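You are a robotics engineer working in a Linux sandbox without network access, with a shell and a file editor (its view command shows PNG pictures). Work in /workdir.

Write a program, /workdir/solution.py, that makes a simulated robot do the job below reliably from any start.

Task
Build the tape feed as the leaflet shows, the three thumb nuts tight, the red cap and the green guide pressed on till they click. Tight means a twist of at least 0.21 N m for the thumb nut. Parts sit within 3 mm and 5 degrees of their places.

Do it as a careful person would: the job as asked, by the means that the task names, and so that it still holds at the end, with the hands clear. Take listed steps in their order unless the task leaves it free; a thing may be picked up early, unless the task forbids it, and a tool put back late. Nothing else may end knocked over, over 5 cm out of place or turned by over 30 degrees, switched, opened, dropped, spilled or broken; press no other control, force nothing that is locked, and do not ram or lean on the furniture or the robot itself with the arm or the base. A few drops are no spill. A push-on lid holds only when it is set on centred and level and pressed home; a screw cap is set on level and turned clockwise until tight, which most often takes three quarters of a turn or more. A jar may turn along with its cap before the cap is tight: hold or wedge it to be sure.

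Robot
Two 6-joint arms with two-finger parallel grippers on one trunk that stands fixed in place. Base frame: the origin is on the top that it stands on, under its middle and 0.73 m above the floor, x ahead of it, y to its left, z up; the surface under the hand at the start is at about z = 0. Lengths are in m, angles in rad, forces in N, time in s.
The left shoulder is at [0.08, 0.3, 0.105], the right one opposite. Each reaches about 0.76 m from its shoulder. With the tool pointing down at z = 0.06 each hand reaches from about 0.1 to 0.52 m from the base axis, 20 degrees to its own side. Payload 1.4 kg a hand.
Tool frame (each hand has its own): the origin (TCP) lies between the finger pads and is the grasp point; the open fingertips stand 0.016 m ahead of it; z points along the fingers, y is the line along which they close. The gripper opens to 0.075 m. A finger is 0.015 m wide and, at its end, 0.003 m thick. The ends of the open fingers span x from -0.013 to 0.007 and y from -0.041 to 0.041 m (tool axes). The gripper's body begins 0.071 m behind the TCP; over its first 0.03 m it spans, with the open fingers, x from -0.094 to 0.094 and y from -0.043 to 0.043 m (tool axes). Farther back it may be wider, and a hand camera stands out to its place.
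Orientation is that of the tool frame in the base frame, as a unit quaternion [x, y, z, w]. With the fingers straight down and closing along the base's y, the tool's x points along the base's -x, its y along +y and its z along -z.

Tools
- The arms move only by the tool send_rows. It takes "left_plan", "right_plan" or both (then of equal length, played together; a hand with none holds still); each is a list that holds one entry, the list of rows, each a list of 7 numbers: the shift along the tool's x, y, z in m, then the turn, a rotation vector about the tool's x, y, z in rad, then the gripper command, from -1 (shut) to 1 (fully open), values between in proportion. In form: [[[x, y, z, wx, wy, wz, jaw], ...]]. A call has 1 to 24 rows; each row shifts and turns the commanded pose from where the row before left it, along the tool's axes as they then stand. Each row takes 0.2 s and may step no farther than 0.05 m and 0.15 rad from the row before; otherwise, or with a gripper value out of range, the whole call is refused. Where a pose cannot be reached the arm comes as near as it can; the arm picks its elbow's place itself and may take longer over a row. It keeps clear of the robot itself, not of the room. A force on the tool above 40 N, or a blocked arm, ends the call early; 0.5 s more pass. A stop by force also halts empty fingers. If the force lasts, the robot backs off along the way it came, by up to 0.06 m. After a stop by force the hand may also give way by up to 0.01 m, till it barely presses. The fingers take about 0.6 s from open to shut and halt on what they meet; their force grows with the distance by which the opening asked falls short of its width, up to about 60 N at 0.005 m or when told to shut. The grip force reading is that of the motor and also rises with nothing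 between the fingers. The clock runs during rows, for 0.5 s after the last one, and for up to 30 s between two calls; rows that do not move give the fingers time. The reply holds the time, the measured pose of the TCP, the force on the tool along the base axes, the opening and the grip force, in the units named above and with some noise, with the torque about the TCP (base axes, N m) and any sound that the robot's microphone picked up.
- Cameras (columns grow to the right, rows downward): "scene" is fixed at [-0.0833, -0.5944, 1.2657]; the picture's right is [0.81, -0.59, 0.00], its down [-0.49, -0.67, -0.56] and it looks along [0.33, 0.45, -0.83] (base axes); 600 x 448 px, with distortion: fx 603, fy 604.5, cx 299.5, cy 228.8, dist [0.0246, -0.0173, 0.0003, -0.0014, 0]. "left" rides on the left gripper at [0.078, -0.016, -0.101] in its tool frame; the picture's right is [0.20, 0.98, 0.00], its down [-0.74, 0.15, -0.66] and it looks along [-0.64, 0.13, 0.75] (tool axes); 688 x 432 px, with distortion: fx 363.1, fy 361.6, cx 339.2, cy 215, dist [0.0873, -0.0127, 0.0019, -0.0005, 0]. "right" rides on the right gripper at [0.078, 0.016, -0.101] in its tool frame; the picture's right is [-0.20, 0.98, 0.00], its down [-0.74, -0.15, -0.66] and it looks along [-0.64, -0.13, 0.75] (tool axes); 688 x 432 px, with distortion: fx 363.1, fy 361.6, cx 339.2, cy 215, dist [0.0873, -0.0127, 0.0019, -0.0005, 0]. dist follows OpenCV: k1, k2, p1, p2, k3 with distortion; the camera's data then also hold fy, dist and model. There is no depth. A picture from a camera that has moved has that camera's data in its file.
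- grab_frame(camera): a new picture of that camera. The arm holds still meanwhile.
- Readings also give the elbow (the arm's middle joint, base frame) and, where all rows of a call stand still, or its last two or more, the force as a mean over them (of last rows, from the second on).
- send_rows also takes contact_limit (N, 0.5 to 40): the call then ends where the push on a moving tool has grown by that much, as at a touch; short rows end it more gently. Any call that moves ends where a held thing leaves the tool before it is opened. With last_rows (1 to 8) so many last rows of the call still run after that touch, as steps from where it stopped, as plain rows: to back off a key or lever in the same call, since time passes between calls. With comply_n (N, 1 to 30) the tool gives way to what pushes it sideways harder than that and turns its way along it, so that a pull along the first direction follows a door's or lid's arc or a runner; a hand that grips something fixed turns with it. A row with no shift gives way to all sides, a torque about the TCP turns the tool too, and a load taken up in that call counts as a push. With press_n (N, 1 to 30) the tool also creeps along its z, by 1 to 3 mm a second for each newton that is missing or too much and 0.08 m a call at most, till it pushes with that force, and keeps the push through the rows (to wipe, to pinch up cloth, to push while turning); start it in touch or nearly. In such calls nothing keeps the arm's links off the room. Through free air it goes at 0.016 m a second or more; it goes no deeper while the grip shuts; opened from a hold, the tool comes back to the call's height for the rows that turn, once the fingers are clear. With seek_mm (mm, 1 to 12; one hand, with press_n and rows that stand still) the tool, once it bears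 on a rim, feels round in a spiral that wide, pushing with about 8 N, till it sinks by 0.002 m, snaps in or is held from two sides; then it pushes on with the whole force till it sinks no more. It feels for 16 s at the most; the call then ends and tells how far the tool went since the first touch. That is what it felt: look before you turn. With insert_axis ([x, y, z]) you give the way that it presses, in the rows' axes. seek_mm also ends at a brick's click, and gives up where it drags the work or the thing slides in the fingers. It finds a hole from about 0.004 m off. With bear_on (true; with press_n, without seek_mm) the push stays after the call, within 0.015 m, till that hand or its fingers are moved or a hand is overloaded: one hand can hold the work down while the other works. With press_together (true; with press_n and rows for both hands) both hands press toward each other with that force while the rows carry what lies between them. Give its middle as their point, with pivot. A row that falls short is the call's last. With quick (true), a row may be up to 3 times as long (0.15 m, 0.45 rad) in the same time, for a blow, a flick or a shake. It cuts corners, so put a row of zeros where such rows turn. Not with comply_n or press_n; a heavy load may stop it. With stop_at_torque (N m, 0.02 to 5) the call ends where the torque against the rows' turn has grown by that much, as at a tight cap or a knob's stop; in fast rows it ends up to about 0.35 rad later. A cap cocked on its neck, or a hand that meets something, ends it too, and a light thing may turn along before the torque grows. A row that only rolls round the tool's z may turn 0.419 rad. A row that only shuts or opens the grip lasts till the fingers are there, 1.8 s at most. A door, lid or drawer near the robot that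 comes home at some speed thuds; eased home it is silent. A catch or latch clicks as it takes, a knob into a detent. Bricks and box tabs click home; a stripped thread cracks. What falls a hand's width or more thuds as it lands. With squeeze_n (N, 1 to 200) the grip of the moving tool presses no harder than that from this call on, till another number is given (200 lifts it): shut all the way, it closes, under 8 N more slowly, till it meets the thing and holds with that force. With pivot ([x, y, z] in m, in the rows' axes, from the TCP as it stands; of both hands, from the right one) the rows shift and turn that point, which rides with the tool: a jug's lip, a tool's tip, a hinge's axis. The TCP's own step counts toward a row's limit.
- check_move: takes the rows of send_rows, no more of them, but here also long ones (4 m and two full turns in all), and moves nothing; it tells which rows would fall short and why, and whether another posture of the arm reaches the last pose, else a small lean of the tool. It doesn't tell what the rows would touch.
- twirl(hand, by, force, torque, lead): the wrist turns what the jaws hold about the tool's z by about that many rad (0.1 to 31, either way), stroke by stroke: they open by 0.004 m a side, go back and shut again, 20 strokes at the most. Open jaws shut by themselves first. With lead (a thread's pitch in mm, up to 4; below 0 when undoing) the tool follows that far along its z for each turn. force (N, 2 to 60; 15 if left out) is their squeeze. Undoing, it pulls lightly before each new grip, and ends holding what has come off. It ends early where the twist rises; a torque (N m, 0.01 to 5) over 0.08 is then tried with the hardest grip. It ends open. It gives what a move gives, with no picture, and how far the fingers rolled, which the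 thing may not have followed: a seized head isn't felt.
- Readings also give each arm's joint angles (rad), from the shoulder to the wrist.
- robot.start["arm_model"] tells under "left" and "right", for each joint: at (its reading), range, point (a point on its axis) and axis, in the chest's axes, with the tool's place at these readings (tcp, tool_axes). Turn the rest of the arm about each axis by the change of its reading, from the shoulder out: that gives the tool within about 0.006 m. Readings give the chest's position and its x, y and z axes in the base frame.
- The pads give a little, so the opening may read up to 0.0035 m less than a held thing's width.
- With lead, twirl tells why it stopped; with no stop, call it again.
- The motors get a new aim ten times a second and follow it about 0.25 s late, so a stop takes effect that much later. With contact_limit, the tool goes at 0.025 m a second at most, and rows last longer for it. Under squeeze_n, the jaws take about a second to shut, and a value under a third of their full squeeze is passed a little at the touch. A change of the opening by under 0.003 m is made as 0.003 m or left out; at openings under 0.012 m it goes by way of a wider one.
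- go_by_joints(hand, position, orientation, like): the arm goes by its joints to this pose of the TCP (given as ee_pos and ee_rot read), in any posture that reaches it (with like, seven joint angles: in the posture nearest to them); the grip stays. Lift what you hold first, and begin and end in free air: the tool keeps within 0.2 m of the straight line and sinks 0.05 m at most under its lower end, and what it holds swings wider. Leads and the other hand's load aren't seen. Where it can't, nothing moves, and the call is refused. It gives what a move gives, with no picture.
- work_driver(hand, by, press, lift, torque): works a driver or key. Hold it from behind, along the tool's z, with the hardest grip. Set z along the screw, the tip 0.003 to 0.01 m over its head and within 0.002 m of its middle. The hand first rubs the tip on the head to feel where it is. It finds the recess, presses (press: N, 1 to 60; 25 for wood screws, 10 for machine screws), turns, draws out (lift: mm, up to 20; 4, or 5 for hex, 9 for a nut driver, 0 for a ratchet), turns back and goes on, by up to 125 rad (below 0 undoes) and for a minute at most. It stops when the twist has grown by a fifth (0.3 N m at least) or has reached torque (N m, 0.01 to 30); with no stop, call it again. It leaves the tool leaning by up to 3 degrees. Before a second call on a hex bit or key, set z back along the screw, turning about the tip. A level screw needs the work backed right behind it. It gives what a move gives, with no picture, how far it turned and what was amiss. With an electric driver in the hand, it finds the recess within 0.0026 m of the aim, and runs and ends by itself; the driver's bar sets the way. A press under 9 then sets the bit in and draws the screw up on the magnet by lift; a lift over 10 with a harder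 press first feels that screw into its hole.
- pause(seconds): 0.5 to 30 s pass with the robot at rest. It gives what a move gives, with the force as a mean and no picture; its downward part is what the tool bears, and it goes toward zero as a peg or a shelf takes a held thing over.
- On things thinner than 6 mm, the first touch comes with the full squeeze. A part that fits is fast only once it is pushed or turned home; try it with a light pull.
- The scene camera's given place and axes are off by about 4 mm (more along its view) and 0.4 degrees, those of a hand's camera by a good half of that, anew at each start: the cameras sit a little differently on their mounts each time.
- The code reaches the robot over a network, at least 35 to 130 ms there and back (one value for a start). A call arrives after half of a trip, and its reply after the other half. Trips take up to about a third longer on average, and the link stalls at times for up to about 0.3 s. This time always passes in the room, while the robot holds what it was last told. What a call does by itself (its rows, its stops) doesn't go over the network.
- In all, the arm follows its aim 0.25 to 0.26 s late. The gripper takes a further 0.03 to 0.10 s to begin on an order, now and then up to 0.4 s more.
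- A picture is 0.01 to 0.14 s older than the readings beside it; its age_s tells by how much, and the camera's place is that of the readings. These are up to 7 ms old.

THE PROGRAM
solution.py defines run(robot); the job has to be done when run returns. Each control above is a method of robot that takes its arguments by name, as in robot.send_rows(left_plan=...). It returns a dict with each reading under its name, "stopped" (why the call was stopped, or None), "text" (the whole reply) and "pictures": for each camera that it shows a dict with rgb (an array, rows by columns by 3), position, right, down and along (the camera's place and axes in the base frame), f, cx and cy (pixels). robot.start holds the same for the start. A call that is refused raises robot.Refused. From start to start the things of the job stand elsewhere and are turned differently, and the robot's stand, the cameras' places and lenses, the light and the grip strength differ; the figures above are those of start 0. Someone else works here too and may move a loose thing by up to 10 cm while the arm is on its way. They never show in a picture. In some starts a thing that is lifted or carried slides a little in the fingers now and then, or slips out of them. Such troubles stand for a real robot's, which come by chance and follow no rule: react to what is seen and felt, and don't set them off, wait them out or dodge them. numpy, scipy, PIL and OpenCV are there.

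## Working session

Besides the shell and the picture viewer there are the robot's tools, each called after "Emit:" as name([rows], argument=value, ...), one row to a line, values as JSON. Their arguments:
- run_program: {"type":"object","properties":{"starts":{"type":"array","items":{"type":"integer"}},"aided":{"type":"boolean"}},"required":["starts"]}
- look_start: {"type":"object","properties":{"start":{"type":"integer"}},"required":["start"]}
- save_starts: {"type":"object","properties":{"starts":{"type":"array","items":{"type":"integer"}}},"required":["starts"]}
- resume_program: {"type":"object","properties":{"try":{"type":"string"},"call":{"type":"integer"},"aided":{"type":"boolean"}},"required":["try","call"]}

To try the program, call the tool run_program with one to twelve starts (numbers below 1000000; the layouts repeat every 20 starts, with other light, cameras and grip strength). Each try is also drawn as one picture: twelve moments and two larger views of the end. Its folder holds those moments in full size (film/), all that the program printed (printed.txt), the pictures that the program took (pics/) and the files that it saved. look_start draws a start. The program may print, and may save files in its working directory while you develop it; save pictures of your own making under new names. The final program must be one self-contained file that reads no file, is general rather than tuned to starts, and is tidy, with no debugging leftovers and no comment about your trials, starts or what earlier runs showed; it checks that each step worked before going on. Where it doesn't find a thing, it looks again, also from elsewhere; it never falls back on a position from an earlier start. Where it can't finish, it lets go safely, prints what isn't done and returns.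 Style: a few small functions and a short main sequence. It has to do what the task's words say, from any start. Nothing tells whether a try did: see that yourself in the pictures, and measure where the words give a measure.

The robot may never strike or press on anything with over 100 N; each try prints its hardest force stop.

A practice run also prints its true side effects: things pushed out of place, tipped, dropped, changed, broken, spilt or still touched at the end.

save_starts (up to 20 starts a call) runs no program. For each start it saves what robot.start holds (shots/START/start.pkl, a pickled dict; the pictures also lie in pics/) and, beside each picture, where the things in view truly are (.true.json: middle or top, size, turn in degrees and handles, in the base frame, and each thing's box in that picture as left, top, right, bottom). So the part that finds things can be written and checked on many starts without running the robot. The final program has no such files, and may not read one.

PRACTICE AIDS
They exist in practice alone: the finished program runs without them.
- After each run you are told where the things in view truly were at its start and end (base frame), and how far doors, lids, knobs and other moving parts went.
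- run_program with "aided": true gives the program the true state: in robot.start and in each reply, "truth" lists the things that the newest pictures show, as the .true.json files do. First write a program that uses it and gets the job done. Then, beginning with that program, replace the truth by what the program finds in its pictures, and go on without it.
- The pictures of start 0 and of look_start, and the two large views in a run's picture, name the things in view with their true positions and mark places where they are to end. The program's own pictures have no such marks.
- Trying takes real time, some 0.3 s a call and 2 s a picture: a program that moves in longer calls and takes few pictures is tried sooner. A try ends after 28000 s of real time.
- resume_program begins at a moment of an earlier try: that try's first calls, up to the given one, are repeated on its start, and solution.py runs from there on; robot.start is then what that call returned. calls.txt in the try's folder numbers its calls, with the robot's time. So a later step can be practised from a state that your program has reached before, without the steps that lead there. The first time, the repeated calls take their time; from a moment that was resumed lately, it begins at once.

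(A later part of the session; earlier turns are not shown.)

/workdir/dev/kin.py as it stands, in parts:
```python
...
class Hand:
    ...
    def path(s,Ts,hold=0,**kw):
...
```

Emit:
run_program(starts=[1008,1012,1013,1015,1016,1017,1018,1019,1000,1003,1007,1014], aided=false)

```text
start 1008: the program ran to its end; ended at 1176 s after 537 calls; force stops 0; side effects: none; picture: runs/035_start1008/film.png
truly, at the start (base frame, m): brake ring middle [0.43, 0.237, 0.014], turned 50.0 degrees; reel platter middle [0.27, 0.365, 0.019], turned -90.0 degrees; small tape reel middle [0.251, 0.567, 0.018], turned 90.0 degrees; reel cover middle [0.417, 0.377, 0.024], turned 83.0 degrees; brass spacer middle [0.456, 0.124, 0.014], turned -13.0 degrees; guide roller middle [0.228, -0.298, 0.022], turned 123.0 degrees; brass spacer middle [0.395, -0.069, 0.014], turned -165.0 degrees; rubber roller middle [0.24, -0.18, 0.022], turned -10.0 degrees; brass spacer middle [0.46, 0.169, 0.014], turned 135.0 degrees; guide roller middle [0.311, -0.161, 0.022], turned 93.0 degrees; pillar sleeve middle [0.452, -0.137, 0.034], turned 23.0 degrees; pillar sleeve middle [0.186, 0.003, 0.019], turned 141.0 degrees; roller bridge middle [0.37, -0.22, 0.029], turned -90.0 degrees; thumb nut middle [0.39, 0.034, 0.016], turned 12.0 degrees; thumb nut middle [0.315, -0.118, 0.016], turned -176.0 degrees; oil cap middle [0.466, -0.211, 0.023], turned 46.0 degrees
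truly, at the end (base frame, m): reel platter middle [0.285, 0.203, 0.04], turned -105.0 degrees; small tape reel middle [0.284, 0.203, 0.043], turned 54.0 degrees; reel cover middle [0.285, 0.203, 0.055], turned 68.0 degrees; rubber roller middle [0.274, 0.047, 0.045], turned 3.0 degrees; pillar sleeve middle [0.285, -0.022, 0.04], turned 68.0 degrees; pillar sleeve middle [0.285, 0.117, 0.04], turned 173.0 degrees; roller bridge middle [0.285, 0.048, 0.063], turned -90.0 degrees; thumb nut middle [0.285, 0.117, 0.074], turned 0.0 degrees; thumb nut middle [0.285, -0.023, 0.074], turned 7.0 degrees; thumb nut middle [0.285, 0.203, 0.077], turned 110.0 degrees; oil cap middle [0.274, 0.047, 0.075], turned 46.0 degrees; tape guide middle [0.285, -0.057, 0.041], turned -90.0 degrees
The tape feed is built.

start 1012: the program ran to its end; ended at 1151 s after 529 calls; force stops 0; side effects: none; picture: runs/035_start1012/film.png
truly, at the start (base frame, m): brake ring middle [0.412, 0.078, 0.014], turned -61.0 degrees; reel platter middle [0.254, 0.356, 0.019], turned -96.0 degrees; small tape reel middle [0.395, 0.497, 0.019], turned -108.0 degrees; reel cover middle [0.415, 0.365, 0.024], turned -90.0 degrees; brass spacer middle [0.406, 0.026, 0.014], turned -27.0 degrees; guide roller middle [0.366, -0.349, 0.022], turned -29.0 degrees; brass spacer middle [0.434, -0.016, 0.014], turned 112.0 degrees; brass spacer middle [0.423, 0.269, 0.014], turned 178.0 degrees; guide roller middle [0.281, -0.148, 0.022], turned 129.0 degrees; pillar sleeve middle [0.231, -0.171, 0.028], turned -149.0 degrees; pillar sleeve middle [0.457, -0.131, 0.034], turned 65.0 degrees; roller bridge middle [0.37, -0.22, 0.029], turned -90.0 degrees; thumb nut middle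 [0.39, -0.032, 0.016], turned -160.0 degrees; thumb nut middle [0.382, -0.092, 0.016], turned 64.0 degrees; oil cap middle [0.442, -0.331, 0.017], turned -141.0 degrees; tape guide middle [0.246, -0.278, 0.018], turned 60.0 degrees
truly, at the end (base frame, m): reel platter middle [0.284, 0.203, 0.04], turned -127.0 degrees; small tape reel middle [0.284, 0.203, 0.043], turned -141.0 degrees; reel cover middle [0.284, 0.203, 0.055], turned -92.0 degrees; rubber roller middle [0.274, 0.048, 0.045], turned -55.0 degrees; pillar sleeve middle [0.285, -0.022, 0.04], turned -148.0 degrees; pillar sleeve middle [0.285, 0.118, 0.04], turned 109.0 degrees; roller bridge middle [0.285, 0.048, 0.063], turned -90.0 degrees; thumb nut middle [0.285, 0.117, 0.074], turned 24.0 degrees; thumb nut middle [0.285, -0.023, 0.074], turned -112.0 degrees; thumb nut middle [0.285, 0.203, 0.077], turned -20.0 degrees; oil cap middle [0.274, 0.047, 0.075], turned -155.0 degrees; tape guide middle [0.285, -0.057, 0.041], turned -90.0 degrees
The tape feed is built.

start 1013: the program ran to its end; ended at 1143 s after 524 calls; force stops 0; side effects: none; picture: runs/035_start1013/film.png
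truly, at the start (base frame, m): brake ring middle [0.454, 0.274, 0.014], turned -177.0 degrees; reel platter middle [0.32, 0.365, 0.019], turned -90.0 degrees; small tape reel middle [0.464, 0.502, 0.019], turned 79.0 degrees; reel cover middle [0.465, 0.365, 0.024], turned -90.0 degrees; brass spacer middle [0.482, -0.033, 0.014], turned 129.0 degrees; guide roller middle [0.287, -0.363, 0.022], turned 171.0 degrees; brass spacer middle [0.511, 0.183, 0.014], turned 165.0 degrees; guide roller middle [0.332, -0.234, 0.022], turned 35.0 degrees; pillar sleeve middle [0.258, -0.24, 0.028], turned 149.0 degrees; pillar sleeve middle [0.47, -0.182, 0.034], turned 116.0 degrees; roller bridge middle [0.42, -0.22, 0.029], turned -90.0 degrees; thumb nut middle [0.314, -0.12, 0.016], turned -16.0 degrees; thumb nut middle [0.489, 0.118, 0.016], turned 43.0 degrees; thumb nut middle [0.297, 0.56, 0.016], turned 126.0 degrees; oil cap middle [0.485, -0.367, 0.017], turned -137.0 degrees; tape guide middle [0.352, -0.292, 0.018], turned 81.0 degrees
truly, at the end (base frame, m): reel platter middle [0.335, 0.203, 0.04], turned -169.0 degrees; small tape reel middle [0.334, 0.203, 0.043], turned 39.0 degrees; reel cover middle [0.335, 0.203, 0.055], turned -75.0 degrees; rubber roller middle [0.324, 0.047, 0.045], turned -108.0 degrees; brass spacer middle [0.324, 0.046, 0.026], turned 50.0 degrees; pillar sleeve middle [0.335, 0.117, 0.04], turned -153.0 degrees; roller bridge middle [0.335, 0.047, 0.063], turned -90.0 degrees; thumb nut middle [0.335, -0.023, 0.074], turned 163.0 degrees; thumb nut middle [0.335, 0.117, 0.074], turned -131.0 degrees; thumb nut middle [0.335, 0.203, 0.077], turned 53.0 degrees; oil cap middle [0.324, 0.047, 0.075], turned -61.0 degrees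; tape guide middle [0.335, -0.057, 0.041], turned -90.0 degrees
Setback: the spacer does not lie as expected.
The tape feed is built.

start 1015: the program ran to its end; ended at 1220 s after 552 calls; force stops 0; side effects: none; picture: runs/035_start1015/film.png
truly, at the start (base frame, m): brake ring middle [0.465, 0.275, 0.014], turned -90.0 degrees; reel platter middle [0.253, 0.44, 0.019], turned 114.0 degrees; small tape reel middle [0.453, 0.555, 0.019], turned -176.0 degrees; reel cover middle [0.465, 0.415, 0.024], turned -90.0 degrees; brass spacer middle [0.444, 0.147, 0.014], turned -85.0 degrees; guide roller middle [0.458, -0.309, 0.022], turned -121.0 degrees; brass spacer middle [0.49, 0.143, 0.014], turned 86.0 degrees; rubber roller middle [0.26, -0.121, 0.022], turned -134.0 degrees; brass spacer middle [0.466, 0.228, 0.014], turned -70.0 degrees; pillar sleeve middle [0.353, -0.103, 0.028], turned -162.0 degrees; roller bridge middle [0.42, -0.17, 0.029], turned -90.0 degrees; thumb nut middle [0.445, 0.052, 0.016], turned 103.0 degrees; thumb nut middle [0.507, 0.182, 0.016], turned -11.0 degrees; thumb nut middle [0.372, 0.645, 0.007], turned -60.0 degrees; oil cap middle [0.376, -0.3, 0.017], turned -37.0 degrees; tape guide middle [0.286, -0.283, 0.018], turned 84.0 degrees
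truly, at the end (base frame, m): reel platter middle [0.335, 0.253, 0.04], turned 25.0 degrees; small tape reel middle [0.335, 0.253, 0.043], turned 127.0 degrees; reel cover middle [0.336, 0.253, 0.055], turned -135.0 degrees; brass spacer middle [0.324, 0.097, 0.026], turned -84.0 degrees; guide roller middle [0.346, 0.062, 0.045], turned -77.0 degrees; brass spacer middle [0.345, 0.062, 0.026], turned 44.0 degrees; rubber roller middle [0.324, 0.097, 0.045], turned -121.0 degrees; guide roller middle [0.346, 0.132, 0.045], turned 15.0 degrees; pillar sleeve middle [0.336, 0.167, 0.04], turned -132.0 degrees; pillar sleeve middle [0.335, 0.028, 0.04], turned -128.0 degrees; roller bridge middle [0.334, 0.096, 0.063], turned -90.0 degrees; thumb nut middle [0.335, 0.167, 0.074], turned 89.0 degrees; thumb nut middle [0.335, 0.027, 0.074], turned -73.0 degrees; thumb nut middle [0.335, 0.253, 0.077], turned 180.0 degrees; oil cap middle [0.324, 0.097, 0.075], turned -39.0 degrees; tape guide middle [0.335, -0.007, 0.041], turned -90.0 degrees
Setback: the brake ring does not lie as expected.
The tape feed is built.

start 1016: the program ran to its end; ended at 1280 s after 557 calls; force stops 0; side effects: none; picture: runs/035_start1016/film.png
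truly, at the start (base frame, m): brake ring middle [0.458, 0.056, 0.014], turned 162.0 degrees; reel platter middle [0.29, 0.321, 0.019], turned -178.0 degrees; small tape reel middle [0.428, 0.45, 0.019], turned 83.0 degrees; reel cover middle [0.465, 0.315, 0.024], turned -90.0 degrees; brass spacer middle [0.507, 0.202, 0.014], turned -35.0 degrees; brass spacer middle [0.478, -0.031, 0.014], turned -51.0 degrees; rubber roller middle [0.237, -0.154, 0.018], turned 174.0 degrees; brass spacer middle [0.455, 0.239, 0.014], turned -64.0 degrees; guide roller middle [0.287, -0.216, 0.022], turned -159.0 degrees; pillar sleeve middle [0.464, -0.248, 0.034], turned 168.0 degrees; pillar sleeve middle [0.251, -0.276, 0.028], turned -173.0 degrees; roller bridge middle [0.42, -0.27, 0.029], turned -90.0 degrees; thumb nut middle [0.412, -0.166, 0.016], turned -103.0 degrees; thumb nut middle [0.472, -0.109, 0.016], turned 69.0 degrees; thumb nut middle [0.33, 0.463, 0.016], turned 66.0 degrees; oil cap middle [0.511, -0.184, 0.023], turned -45.0 degrees
truly, at the end (base frame, m): reel platter middle [0.335, 0.153, 0.04], turned -148.0 degrees; small tape reel middle [0.335, 0.153, 0.043], turned 48.0 degrees; reel cover middle [0.335, 0.153, 0.055], turned -105.0 degrees; rubber roller middle [0.324, -0.003, 0.045], turned -95.0 degrees; pillar sleeve middle [0.335, 0.067, 0.04], turned 153.0 degrees; roller bridge middle [0.335, -0.002, 0.063], turned -90.0 degrees; thumb nut middle [0.335, -0.073, 0.074], turned 90.0 degrees; thumb nut middle [0.335, 0.067, 0.074], turned 99.0 degrees; thumb nut middle [0.335, 0.153, 0.077], turned 136.0 degrees; oil cap middle [0.324, -0.003, 0.075], turned -13.0 degrees; tape guide middle [0.335, -0.107, 0.041], turned -90.0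 degrees
Setback: the platter does not lie as expected.
The tape feed is built.

start 1017: the program ran to its end; ended at 1459 s after 680 calls; force stops 0; side effects: none; picture: runs/035_start1017/film.png
truly, at the start (base frame, m): brake ring middle [0.46, 0.264, 0.014], turned -136.0 degrees; reel platter middle [0.264, 0.418, 0.019], turned -40.0 degrees; small tape reel middle [0.468, 0.51, 0.019], turned -97.0 degrees; reel cover middle [0.465, 0.365, 0.024], turned -90.0 degrees; brass spacer middle [0.452, 0.136, 0.014], turned -36.0 degrees; guide roller middle [0.361, -0.27, 0.022], turned 56.0 degrees; brass spacer middle [0.509, 0.135, 0.014], turned 14.0 degrees; rubber roller middle [0.289, -0.141, 0.022], turned -17.0 degrees; brass spacer middle [0.489, 0.022, 0.014], turned 5.0 degrees; guide roller middle [0.351, -0.182, 0.022], turned 99.0 degrees; pillar sleeve middle [0.477, -0.13, 0.034], turned -12.0 degrees; pillar sleeve middle [0.235, -0.133, 0.019], turned -22.0 degrees; roller bridge middle [0.42, -0.22, 0.029], turned -90.0 degrees; thumb nut middle [0.369, -0.125, 0.016], turned -179.0 degrees; thumb nut middle [0.436, 0.03, 0.016], turned 111.0 degrees; thumb nut middle [0.379, 0.509, 0.016], turned 131.0 degrees
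truly, at the end (base frame, m): reel platter middle [0.334, 0.203, 0.04], turned -56.0 degrees; small tape reel middle [0.333, 0.204, 0.043], turned -128.0 degrees; reel cover middle [0.334, 0.203, 0.055], turned -136.0 degrees; rubber roller middle [0.323, 0.048, 0.045], turned -42.0 degrees; pillar sleeve middle [0.335, -0.023, 0.04], turned 34.0 degrees; pillar sleeve middle [0.335, 0.118, 0.04], turned 22.0 degrees; roller bridge middle [0.334, 0.047, 0.063], turned -90.0 degrees; thumb nut middle [0.335, -0.023, 0.074], turned 1.0 degrees; thumb nut middle [0.335, 0.117, 0.074], turned -84.0 degrees; thumb nut middle [0.335, 0.203, 0.077], turned 39.0 degrees; oil cap middle [0.324, 0.047, 0.075], turned 53.0 degrees; tape guide middle [0.335, -0.057, 0.041], turned -88.0 degrees
Setback: the bridge does not go on.
Setback: the bridge does not go on.
Setback: the red cap is not home.
The tape feed is built.

start 1018: the program ran to its end; ended at 1211 s after 563 calls; force stops 0; side effects: none; picture: runs/035_start1018/film.png
truly, at the start (base frame, m): brake ring middle [0.493, 0.367, 0.014], turned 149.0 degrees; reel platter middle [0.237, 0.526, 0.017], turned -156.0 degrees; small tape reel middle [0.438, 0.646, 0.019], turned -86.0 degrees; reel cover middle [0.465, 0.465, 0.024], turned -90.0 degrees; brass spacer middle [0.429, 0.172, 0.014], turned 10.0 degrees; guide roller middle [0.438, -0.261, 0.022], turned -96.0 degrees; brass spacer middle [0.486, 0.024, 0.014], turned -137.0 degrees; rubber roller middle [0.234, 0.091, 0.017], turned -47.0 degrees; brass spacer middle [0.435, 0.356, 0.014], turned 168.0 degrees; guide roller middle [0.335, -0.115, 0.022], turned -90.0 degrees; pillar sleeve middle [0.495, -0.132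, 0.034], turned -143.0 degrees; pillar sleeve middle [0.278, -0.133, 0.028], turned 180.0 degrees; roller bridge middle [0.42, -0.12, 0.029], turned -90.0 degrees; thumb nut middle [0.444, 0.274, 0.016], turned 180.0 degrees; thumb nut middle [0.499, 0.148, 0.016], turned 55.0 degrees; thumb nut middle [0.283, 0.65, 0.016], turned -4.0 degrees
truly, at the end (base frame, m): reel platter middle [0.335, 0.303, 0.04], turned 98.0 degrees; small tape reel middle [0.335, 0.303, 0.043], turned -161.0 degrees; reel cover middle [0.335, 0.303, 0.055], turned -105.0 degrees; rubber roller middle [0.324, 0.147, 0.045], turned 179.0 degrees; pillar sleeve middle [0.334, 0.077, 0.04], turned -112.0 degrees; pillar sleeve middle [0.335, 0.217, 0.04], turned -120.0 degrees; roller bridge middle [0.335, 0.147, 0.063], turned -90.0 degrees; thumb nut middle [0.335, 0.217, 0.074], turned -44.0 degrees; thumb nut middle [0.335, 0.077, 0.074], turned -154.0 degrees; thumb nut middle [0.335, 0.303, 0.077], turned -96.0 degrees; oil cap middle [0.324, 0.147, 0.075], turned -114.0 degrees; tape guide middle [0.335, 0.043, 0.041], turned -90.0 degrees; tape feed base middle [0.335, 0.195, 0.044], turned -90.0 degrees; tape feed board middle [0.388, 0.195, 0.014], turned -90.0 degrees
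Setback: the green guide is not home.
Setback: the red cap is not home.
The tape feed is built.

start 1019: the program ran to its end; ended at 1340 s after 619 calls; force stops 0; side effects: none; picture: runs/035_start1019/film.png
truly, at the start (base frame, m): brake ring middle [0.49, 0.296, 0.014], turned 60.0 degrees; reel platter middle [0.273, 0.432, 0.019], turned 86.0 degrees; small tape reel middle [0.358, 0.626, 0.017], turned -104.0 degrees; reel cover middle [0.465, 0.415, 0.024], turned -90.0 degrees; brass spacer middle [0.503, 0.178, 0.014], turned -162.0 degrees; guide roller middle [0.341, -0.281, 0.022], turned 23.0 degrees; brass spacer middle [0.511, 0.002, 0.014], turned 103.0 degrees; rubber roller middle [0.318, -0.113, 0.022], turned 136.0 degrees; brass spacer middle [0.454, -0.023, 0.014], turned -4.0 degrees; guide roller middle [0.271, -0.173, 0.022], turned 129.0 degrees; pillar sleeve middle [0.375, -0.117, 0.028], turned 38.0 degrees; pillar sleeve middle [0.375, -0.192, 0.028], turned -174.0 degrees; roller bridge middle [0.42, -0.17, 0.029], turned -90.0 degrees; thumb nut middle [0.434, 0.046, 0.016], turned -26.0 degrees; thumb nut middle [0.47, -0.065, 0.016], turned 72.0 degrees; thumb nut middle [0.495, 0.541, 0.016], turned 176.0 degrees
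truly, at the end (base frame, m): reel platter middle [0.335, 0.253, 0.04], turned -5.0 degrees; small tape reel middle [0.335, 0.253, 0.043], turned -178.0 degrees; reel cover middle [0.335, 0.253, 0.055], turned -163.0 degrees; guide roller middle [0.346, 0.062, 0.045], turned 82.0 degrees; brass spacer middle [0.346, 0.063, 0.026], turned 57.0 degrees; rubber roller middle [0.324, 0.097, 0.045], turned 165.0 degrees; brass spacer middle [0.324, 0.097, 0.026], turned 161.0 degrees; guide roller middle [0.346, 0.132, 0.045], turned -171.0 degrees; pillar sleeve middle [0.335, 0.167, 0.04], turned 68.0 degrees; pillar sleeve middle [0.334, 0.027, 0.04], turned -68.0 degrees; roller bridge middle [0.335, 0.097, 0.063], turned -90.0 degrees; thumb nut middle [0.335, 0.253, 0.077], turned -63.0 degrees; thumb nut middle [0.335, 0.027, 0.074], turned 123.0 degrees; thumb nut middle [0.335, 0.167, 0.074], turned 135.0 degrees; oil cap middle [0.324, 0.097, 0.075], turned 16.0 degrees; tape guide middle [0.335, -0.007, 0.041], turned -88.0 degrees
Setback: the brake ring does not lie as expected.
Setback: the green guide is not home.
The tape feed is built.

start 1000: the program ran to its end; ended at 2357 s after 1080 calls; force stops 0; side effects: none; picture: runs/035_start1000/film.png
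truly, at the start (base frame, m): brake ring middle [0.475, 0.297, 0.014], turned -73.0 degrees; reel platter middle [0.32, 0.415, 0.019], turned -90.0 degrees; small tape reel middle [0.362, 0.579, 0.019], turned -178.0 degrees; reel cover middle [0.465, 0.415, 0.024], turned -90.0 degrees; brass spacer middle [0.446, -0.04, 0.014], turned 127.0 degrees; guide roller middle [0.481, -0.354, 0.014], turned -169.0 degrees; brass spacer middle [0.488, 0.249, 0.014], turned -165.0 degrees; rubber roller middle [0.363, -0.145, 0.022], turned 94.0 degrees; brass spacer middle [0.435, 0.115, 0.014], turned 95.0 degrees; guide roller middle [0.252, -0.081, 0.022], turned -139.0 degrees; pillar sleeve middle [0.224, -0.153, 0.007], turned -90.0 degrees; pillar sleeve middle [0.473, -0.116, 0.034], turned -153.0 degrees; roller bridge middle [0.42, -0.17, 0.029], turned -90.0 degrees; thumb nut middle [0.445, 0.055, 0.016], turned 163.0 degrees; thumb nut middle [0.496, 0.103, 0.016], turned 152.0 degrees; thumb nut middle [0.484, 0.515, 0.016], turned -12.0 degrees
truly, at the end (base frame, m): reel platter middle [0.335, 0.253, 0.04], turned -118.0 degrees; small tape reel middle [0.334, 0.253, 0.043], turned 124.0 degrees; reel cover middle [0.335, 0.253, 0.055], turned -137.0 degrees; guide roller middle [0.346, 0.063, 0.045], turned 54.0 degrees; brass spacer middle [0.324, 0.097, 0.026], turned 136.0 degrees; rubber roller middle [0.324, 0.097, 0.045], turned 124.0 degrees; brass spacer middle [0.347, 0.132, 0.026], turned 156.0 degrees; guide roller middle [0.347, 0.133, 0.045], turned -18.0 degrees; pillar sleeve middle [0.335, 0.167, 0.04], turned -152.0 degrees; roller bridge middle [0.336, 0.096, 0.063], turned -90.0 degrees; thumb nut middle [0.335, 0.253, 0.077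], turned 123.0 degrees; thumb nut middle [0.335, 0.167, 0.074], turned -32.0 degrees; thumb nut middle [0.335, 0.027, 0.074], turned -119.0 degrees; oil cap middle [0.324, 0.097, 0.075], turned -133.0 degrees; tape guide middle [0.335, -0.007, 0.041], turned -89.0 degrees
Setback: the sleeve does not lie as expected.
Setback: the bridge does not go on.
Setback: the bridge does not go on.
Setback: the bridge does not go on.
Setback: the bridge does not go on.
Setback: the bridge does not go on.
Setback: the bridge does not go on.
Setback: the bridge does not go on.
Setback: the bridge does not go on.
Setback: the bridge does not go on.
The tape feed is built.

start 1003: the program ran to its end; ended at 1144 s after 525 calls; force stops 0; side effects: none; picture: runs/035_start1003/film.png
truly, at the start (base frame, m): brake ring middle [0.443, 0.318, 0.014], turned 149.0 degrees; reel platter middle [0.211, 0.456, 0.019], turned -69.0 degrees; small tape reel middle [0.19, 0.665, 0.016], turned -177.0 degrees; reel cover middle [0.415, 0.465, 0.024], turned -90.0 degrees; brass spacer middle [0.375, 0.101, 0.014], turned 9.0 degrees; guide roller middle [0.318, -0.19, 0.022], turned -90.0 degrees; brass spacer middle [0.442, 0.215, 0.014], turned -63.0 degrees; rubber roller middle [0.204, -0.096, 0.022], turned -175.0 degrees; brass spacer middle [0.461, 0.069, 0.014], turned -117.0 degrees; guide roller middle [0.285, -0.115, 0.022], turned -90.0 degrees; pillar sleeve middle [0.308, -0.079, 0.028], turned -4.0 degrees; pillar sleeve middle [0.42, -0.08, 0.034], turned -114.0 degrees; roller bridge middle [0.37, -0.12, 0.029], turned -90.0 degrees; thumb nut middle [0.264, -0.019, 0.016], turned -118.0 degrees; thumb nut middle [0.391, 0.052, 0.016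], turned -84.0 degrees; thumb nut middle [0.208, 0.567, 0.016], turned -135.0 degrees
truly, at the end (base frame, m): reel platter middle [0.285, 0.303, 0.04], turned -69.0 degrees; small tape reel middle [0.284, 0.303, 0.043], turned -22.0 degrees; reel cover middle [0.284, 0.303, 0.055], turned -75.0 degrees; guide roller middle [0.296, 0.112, 0.045], turned -44.0 degrees; rubber roller middle [0.274, 0.147, 0.045], turned -69.0 degrees; roller bridge middle [0.285, 0.146, 0.063], turned -90.0 degrees; thumb nut middle [0.285, 0.077, 0.074], turned -102.0 degrees; thumb nut middle [0.285, 0.217, 0.074], turned 93.0 degrees; thumb nut middle [0.285, 0.303, 0.077], turned 115.0 degrees; oil cap middle [0.274, 0.147, 0.075], turned 17.0 degrees; tape guide middle [0.285, 0.043, 0.041], turned -90.0 degrees; tape feed base middle [0.285, 0.195, 0.044], turned -90.0 degrees; tape feed board middle [0.338, 0.195, 0.014], turned -90.0 degrees
The tape feed is built.

start 1007: the program ran to its end; ended at 1249 s after 569 calls; force stops 0; side effects: none; picture: runs/035_start1007/film.png
truly, at the start (base frame, m): brake ring middle [0.504, 0.275, 0.014], turned 178.0 degrees; reel platter middle [0.334, 0.401, 0.019], turned 89.0 degrees; small tape reel middle [0.32, 0.625, 0.017], turned -10.0 degrees; reel cover middle [0.465, 0.415, 0.024], turned -90.0 degrees; brass spacer middle [0.498, 0.054, 0.014], turned -131.0 degrees; guide roller middle [0.304, -0.227, 0.022], turned -11.0 degrees; brass spacer middle [0.434, 0.207, 0.014], turned 0.0 degrees; rubber roller middle [0.262, -0.162, 0.022], turned -180.0 degrees; brass spacer middle [0.446, 0.173, 0.014], turned -162.0 degrees; guide roller middle [0.256, -0.097, 0.022], turned 52.0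 degrees; pillar sleeve middle [0.235, 0.054, 0.019], turned 157.0 degrees; pillar sleeve middle [0.322, -0.179, 0.028], turned 36.0 degrees; roller bridge middle [0.42, -0.17, 0.029], turned -90.0 degrees; thumb nut middle [0.441, -0.011, 0.016], turned 79.0 degrees; thumb nut middle [0.508, 0.131, 0.016], turned 176.0 degrees; tape guide middle [0.494, -0.305, 0.018], turned 163.0 degrees
truly, at the end (base frame, m): reel platter middle [0.335, 0.253, 0.04], turned 52.0 degrees; small tape reel middle [0.335, 0.253, 0.043], turned -173.0 degrees; reel cover middle [0.335, 0.253, 0.055], turned -104.0 degrees; guide roller middle [0.346, 0.062, 0.045], turned 79.0 degrees; rubber roller middle [0.324, 0.097, 0.045], turned -126.0 degrees; pillar sleeve middle [0.335, 0.027, 0.04], turned 53.0 degrees; roller bridge middle [0.335, 0.096, 0.063], turned -90.0 degrees; thumb nut middle [0.335, 0.027, 0.074], turned 127.0 degrees; thumb nut middle [0.335, 0.167, 0.074], turned 128.0 degrees; thumb nut middle [0.335, 0.253, 0.077], turned 26.0 degrees; oil cap middle [0.324, 0.097, 0.075], turned -147.0 degrees; tape guide middle [0.335, -0.007, 0.041], turned -89.0 degrees
Setback: the rubber roller does not lie as expected.
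Setback: the red cap is not home.
The tape feed is built.

start 1014: the program ran to its end; ended at 1305 s after 592 calls; force stops 0; side effects: none; picture: runs/035_start1014/film.png
truly, at the start (base frame, m): brake ring middle [0.387, 0.242, 0.014], turned 112.0 degrees; reel platter middle [0.27, 0.465, 0.019], turned -90.0 degrees; small tape reel middle [0.338, 0.631, 0.019], turned -171.0 degrees; reel cover middle [0.415, 0.465, 0.024], turned -90.0 degrees; brass spacer middle [0.376, 0.126, 0.014], turned -122.0 degrees; guide roller middle [0.357, -0.268, 0.022], turned 102.0 degrees; brass spacer middle [0.461, 0.148, 0.014], turned -118.0 degrees; rubber roller middle [0.285, -0.045, 0.022], turned -90.0 degrees; brass spacer middle [0.389, 0.178, 0.014], turned -179.0 degrees; guide roller middle [0.268, -0.125, 0.022], turned -162.0 degrees; pillar sleeve middle [0.242, -0.002, 0.028], turned 133.0 degrees; pillar sleeve middle [0.236, -0.072, 0.028], turned 143.0 degrees; roller bridge middle [0.37, -0.12, 0.029], turned -90.0 degrees; thumb nut middle [0.45, 0.069, 0.016], turned 139.0 degrees; thumb nut middle [0.446, -0.016, 0.016], turned 2.0 degrees; thumb nut middle [0.235, 0.642, 0.016], turned 109.0 degrees
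truly, at the end (base frame, m): reel platter middle [0.285, 0.303, 0.04], turned -89.0 degrees; small tape reel middle [0.284, 0.303, 0.043], turned 117.0 degrees; reel cover middle [0.285, 0.303, 0.055], turned -76.0 degrees; brass spacer middle [0.274, 0.148, 0.026], turned -123.0 degrees; guide roller middle [0.296, 0.112, 0.045], turned -92.0 degrees; brass spacer middle [0.296, 0.112, 0.026], turned -120.0 degrees; rubber roller middle [0.274, 0.147, 0.045], turned 16.0 degrees; guide roller middle [0.296, 0.182, 0.045], turned -87.0 degrees; pillar sleeve middle [0.285, 0.217, 0.04], turned 148.0 degrees; pillar sleeve middle [0.285, 0.077, 0.04], turned 158.0 degrees; roller bridge middle [0.285, 0.147, 0.063], turned -90.0 degrees; thumb nut middle [0.285, 0.217, 0.074], turned -41.0 degrees; thumb nut middle [0.285, 0.077, 0.074], turned -42.0 degrees; thumb nut middle [0.285, 0.303, 0.077], turned 13.0 degrees; oil cap middle [0.274, 0.147, 0.075], turned -154.0 degrees; tape guide middle [0.285, 0.043, 0.041], turned -88.0 degrees
The tape feed is built.
```

```bash
cd /workdir; cp solution.py tmp/solution_035.py; rm -rf tmp/src035; cp -r dev/src tmp/src035; ls runs/035_start1000; head -5 runs/035_start1000/calls.txt; sed -n 330,420p runs/035_start1000/calls.txt | cut -c1-150; cat runs/035_start1000/pics/008_left.json | head -c 900
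```

```text
calls.txt
film
film.png
pics
printed.txt
solution.py
1 2.1 s go_by_joints
2 7.3 s send_rows
3 8.1 s go_by_joints
4 13.3 s send_rows
5 15.0 s send_rows
330 671.2 s send_rows
331 672.4 s send_rows
332 674.1 s send_rows
333 674.9 s go_by_joints
334 680.9 s send_rows
335 682.7 s send_rows
336 682.7 s grab_frame
337 685.3 s send_rows
338 687.7 s send_rows
339 690.0 s send_rows
340 692.0 s send_rows
341 697.4 s send_rows
342 698.9 s send_rows
343 699.7 s go_by_joints
344 702.1 s send_rows
345 702.1 s grab_frame
346 704.7 s send_rows
347 707.0 s send_rows
348 709.4 s send_rows
349 711.1 s send_rows
350 716.5 s send_rows
351 718.1 s send_rows
352 718.9 s go_by_joints
353 721.1 s send_rows
354 721.1 s grab_frame
355 723.6 s send_rows
356 726.0 s send_rows
357 728.4 s send_rows
358 730.3 s send_rows
359 735.7 s send_rows
360 737.3 s send_rows
361 738.0 s go_by_joints
362 740.4 s send_rows
363 740.4 s grab_frame
364 743.0 s send_rows
365 745.4 s send_rows
366 747.3 s send_rows
367 752.7 s send_rows
368 754.3 s send_rows
369 755.0 s go_by_joints
370 756.4 s send_rows
371 757.2 s go_by_joints
372 763.3 s send_rows
373 764.9 s send_rows
374 764.9 s grab_frame
375 768.0 s send_rows
376 769.4 s send_rows
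377 771.4 s send_rows
378 772.7 s go_by_joints
379 775.2 s send_rows
380 775.2 s grab_frame
381 778.8 s send_rows
382 781.2 s send_rows
383 782.3 s send_rows
384 784.1 s send_rows
385 784.9 s go_by_joints
386 791.0 s send_rows
387 792.5 s send_rows
388 792.6 s grab_frame
389 795.2 s send_rows
390 797.5 s send_rows
391 799.9 s send_rows
392 801.9 s send_rows
393 807.2 s send_rows
394 808.8 s send_rows
395 809.5 s go_by_joints
396 811.8 s send_rows
397 811.9 s grab_frame
398 814.7 s send_rows
399 817.0 s send_rows
400 819.4 s send_rows
401 821.3 s send_rows
402 826.7 s send_rows
403 828.3 s send_rows
404 829.0 s go_by_joints
405 831.4 s send_rows
406 831.4 s grab_frame
407 834.0 s send_rows
408 836.4 s send_rows
409 838.8 s send_rows
410 840.5 s send_rows
411 845.9 s send_rows
412 847.5 s send_rows
413 848.2 s go_by_joints
414 850.6 s send_rows
415 850.6 s grab_frame
416 853.1 s send_rows
417 855.5 s send_rows
418 857.9 s send_rows
419 859.8 s send_rows
420 865.2 s send_rows
{"position": [0.1895, 0.6104, 0.3097], "right": [0.0792, -0.9942, -0.0721], "down": [-0.9715, -0.0932, 0.2183], "along": [-0.2239, 0.0528, -0.9732], "f": 363.1, "cx": 339.2, "cy": 215.0, "fy": 361.6, "dist": [0.0873, -0.0127, 0.0019, -0.0005, 0], "model": "radial", "age_s": 0.053}
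```

```bash
cd /workdir; ls runs/035_start1000/pics | grep png | awk -F_ '$1>320' | tr '\n' ' '; python3 - <<'E'
import cv2,numpy as np,glob
fs=[f for f in sorted(glob.glob('/workdir/runs/035_start1000/pics/*.png'),key=lambda f:int(f.split('/')[-1].split('_')[0])) if 320<int(f.split('/')[-1].split('_')[0])<410]
ims=[]
for f in fs[:9]:
    im=cv2.imread(f); im=(255*(im/255)**.75).astype(np.uint8)[:350,90:590].copy(); cv2.putText(im,f.split('/')[-1],(5,20),0,.6,(0,0,255),2); ims.append(im)
cv2.imwrite('/workdir/tmp/a.png',np.vstack([np.hstack(ims[i:i+3]) for i in range(0,9,3)]))
E
```

```text
1029_left.png 1034_left.png 1041_left.png 1080_left.png 1088_right.png 1095_right.png 1102_right.png 1110_right.png 1116_right.png 1121_right.png 1125_right.png 1135_right.png 1140_right.png 1145_right.png 325_right.png 329_right.png 333_right.png 337_right.png 344_left.png 353_left.png 356_left.png 359_left.png 365_left.png 373_right.png 381_right.png 391_right.png 400_right.png 410_right.png 421_right.png 428_right.png 436_right.png 446_right.png 455_right.png 464_right.png 477_right.png 483_right.png 492_right.png 501_right.png 510_right.png 520_right.png 532_right.png 541_right.png 550_right.png 559_right.png 569_right.png 578_right.png 590_right.png 598_right.png 606_right.png 615_right.png 625_right.png 634_right.png 646_right.png 652_right.png 662_right.png 671_right.png 680_right.png 690_right.png 702_right.png 710_right.png 718_right.png 728_right.png 737_right.png 746_right.png 759_right.png 767_right.png 776_right.png 785_right.png 795_right.png 804_right.png 816_right.png 825_left.png 835_left.png 844_left.png 852_left.png 861_left.png 871_left.png 880_left.png 891_left.png 900_left.png 904_left.png 912_left.png 919_left.png 924_left.png 928_left.png 931_left.png 938_left.png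 978_left.png 982_left.png 990_left.png 
```

View /workdir/tmp/a.png

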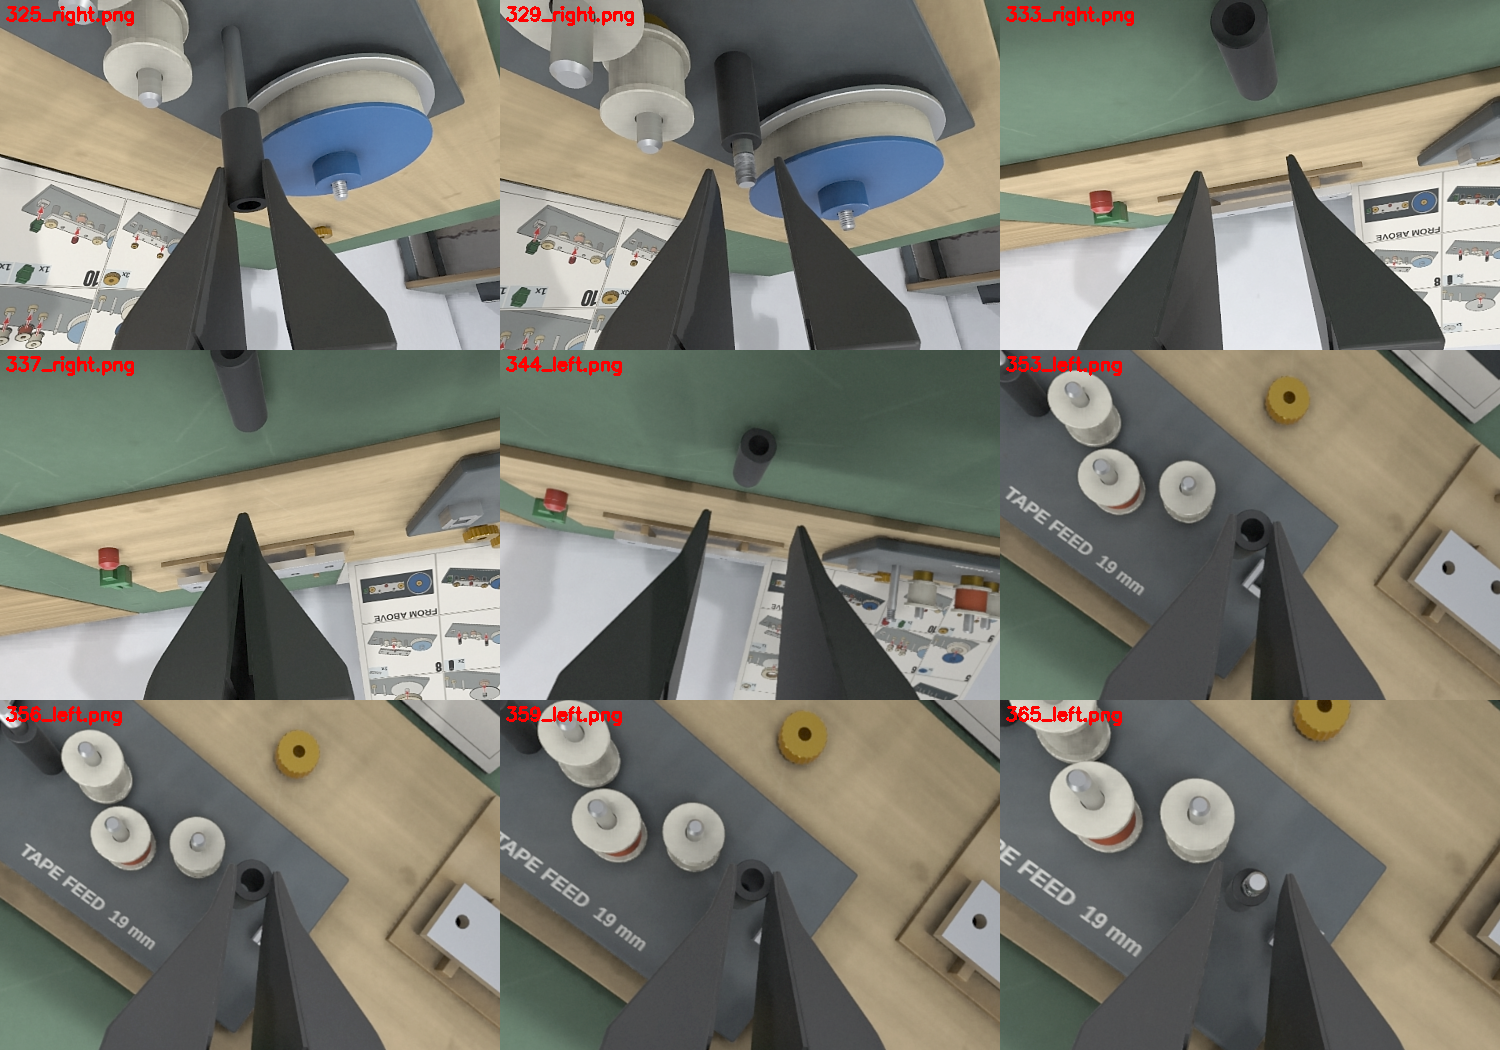

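```bash
cd /workdir; cat > dev/pv.py <<'E'
# usage: pv.py run n n n ... : plain pictures of a run by picture number
import cv2,numpy as np,glob,sys,os
run=glob.glob('/workdir/runs/'+sys.argv[1]+'*')[0]; ims=[]
os.path.exists('/workdir/tmp/a.png') and os.remove('/workdir/tmp/a.png')
for n in sys.argv[2:]:
    f=glob.glob(f'{run}/pics/{int(n):03d}_*.png')[0]
    im=cv2.imread(f); im=(255*(im/255)**.75).astype(np.uint8)[:350].copy(); cv2.putText(im,f.split('/')[-1],(5,20),0,.6,(0,0,255),2); ims.append(im)
ims+=[ims[0]*0]*(len(ims)%2)
cv2.imwrite('/workdir/tmp/a.png',np.vstack([np.hstack(ims[i:i+2]) for i in range(0,len(ims),2)]))
E
python3 dev/pv.py 035_start1000 373 381 391 400 436 446
```

```text
(no output)
```

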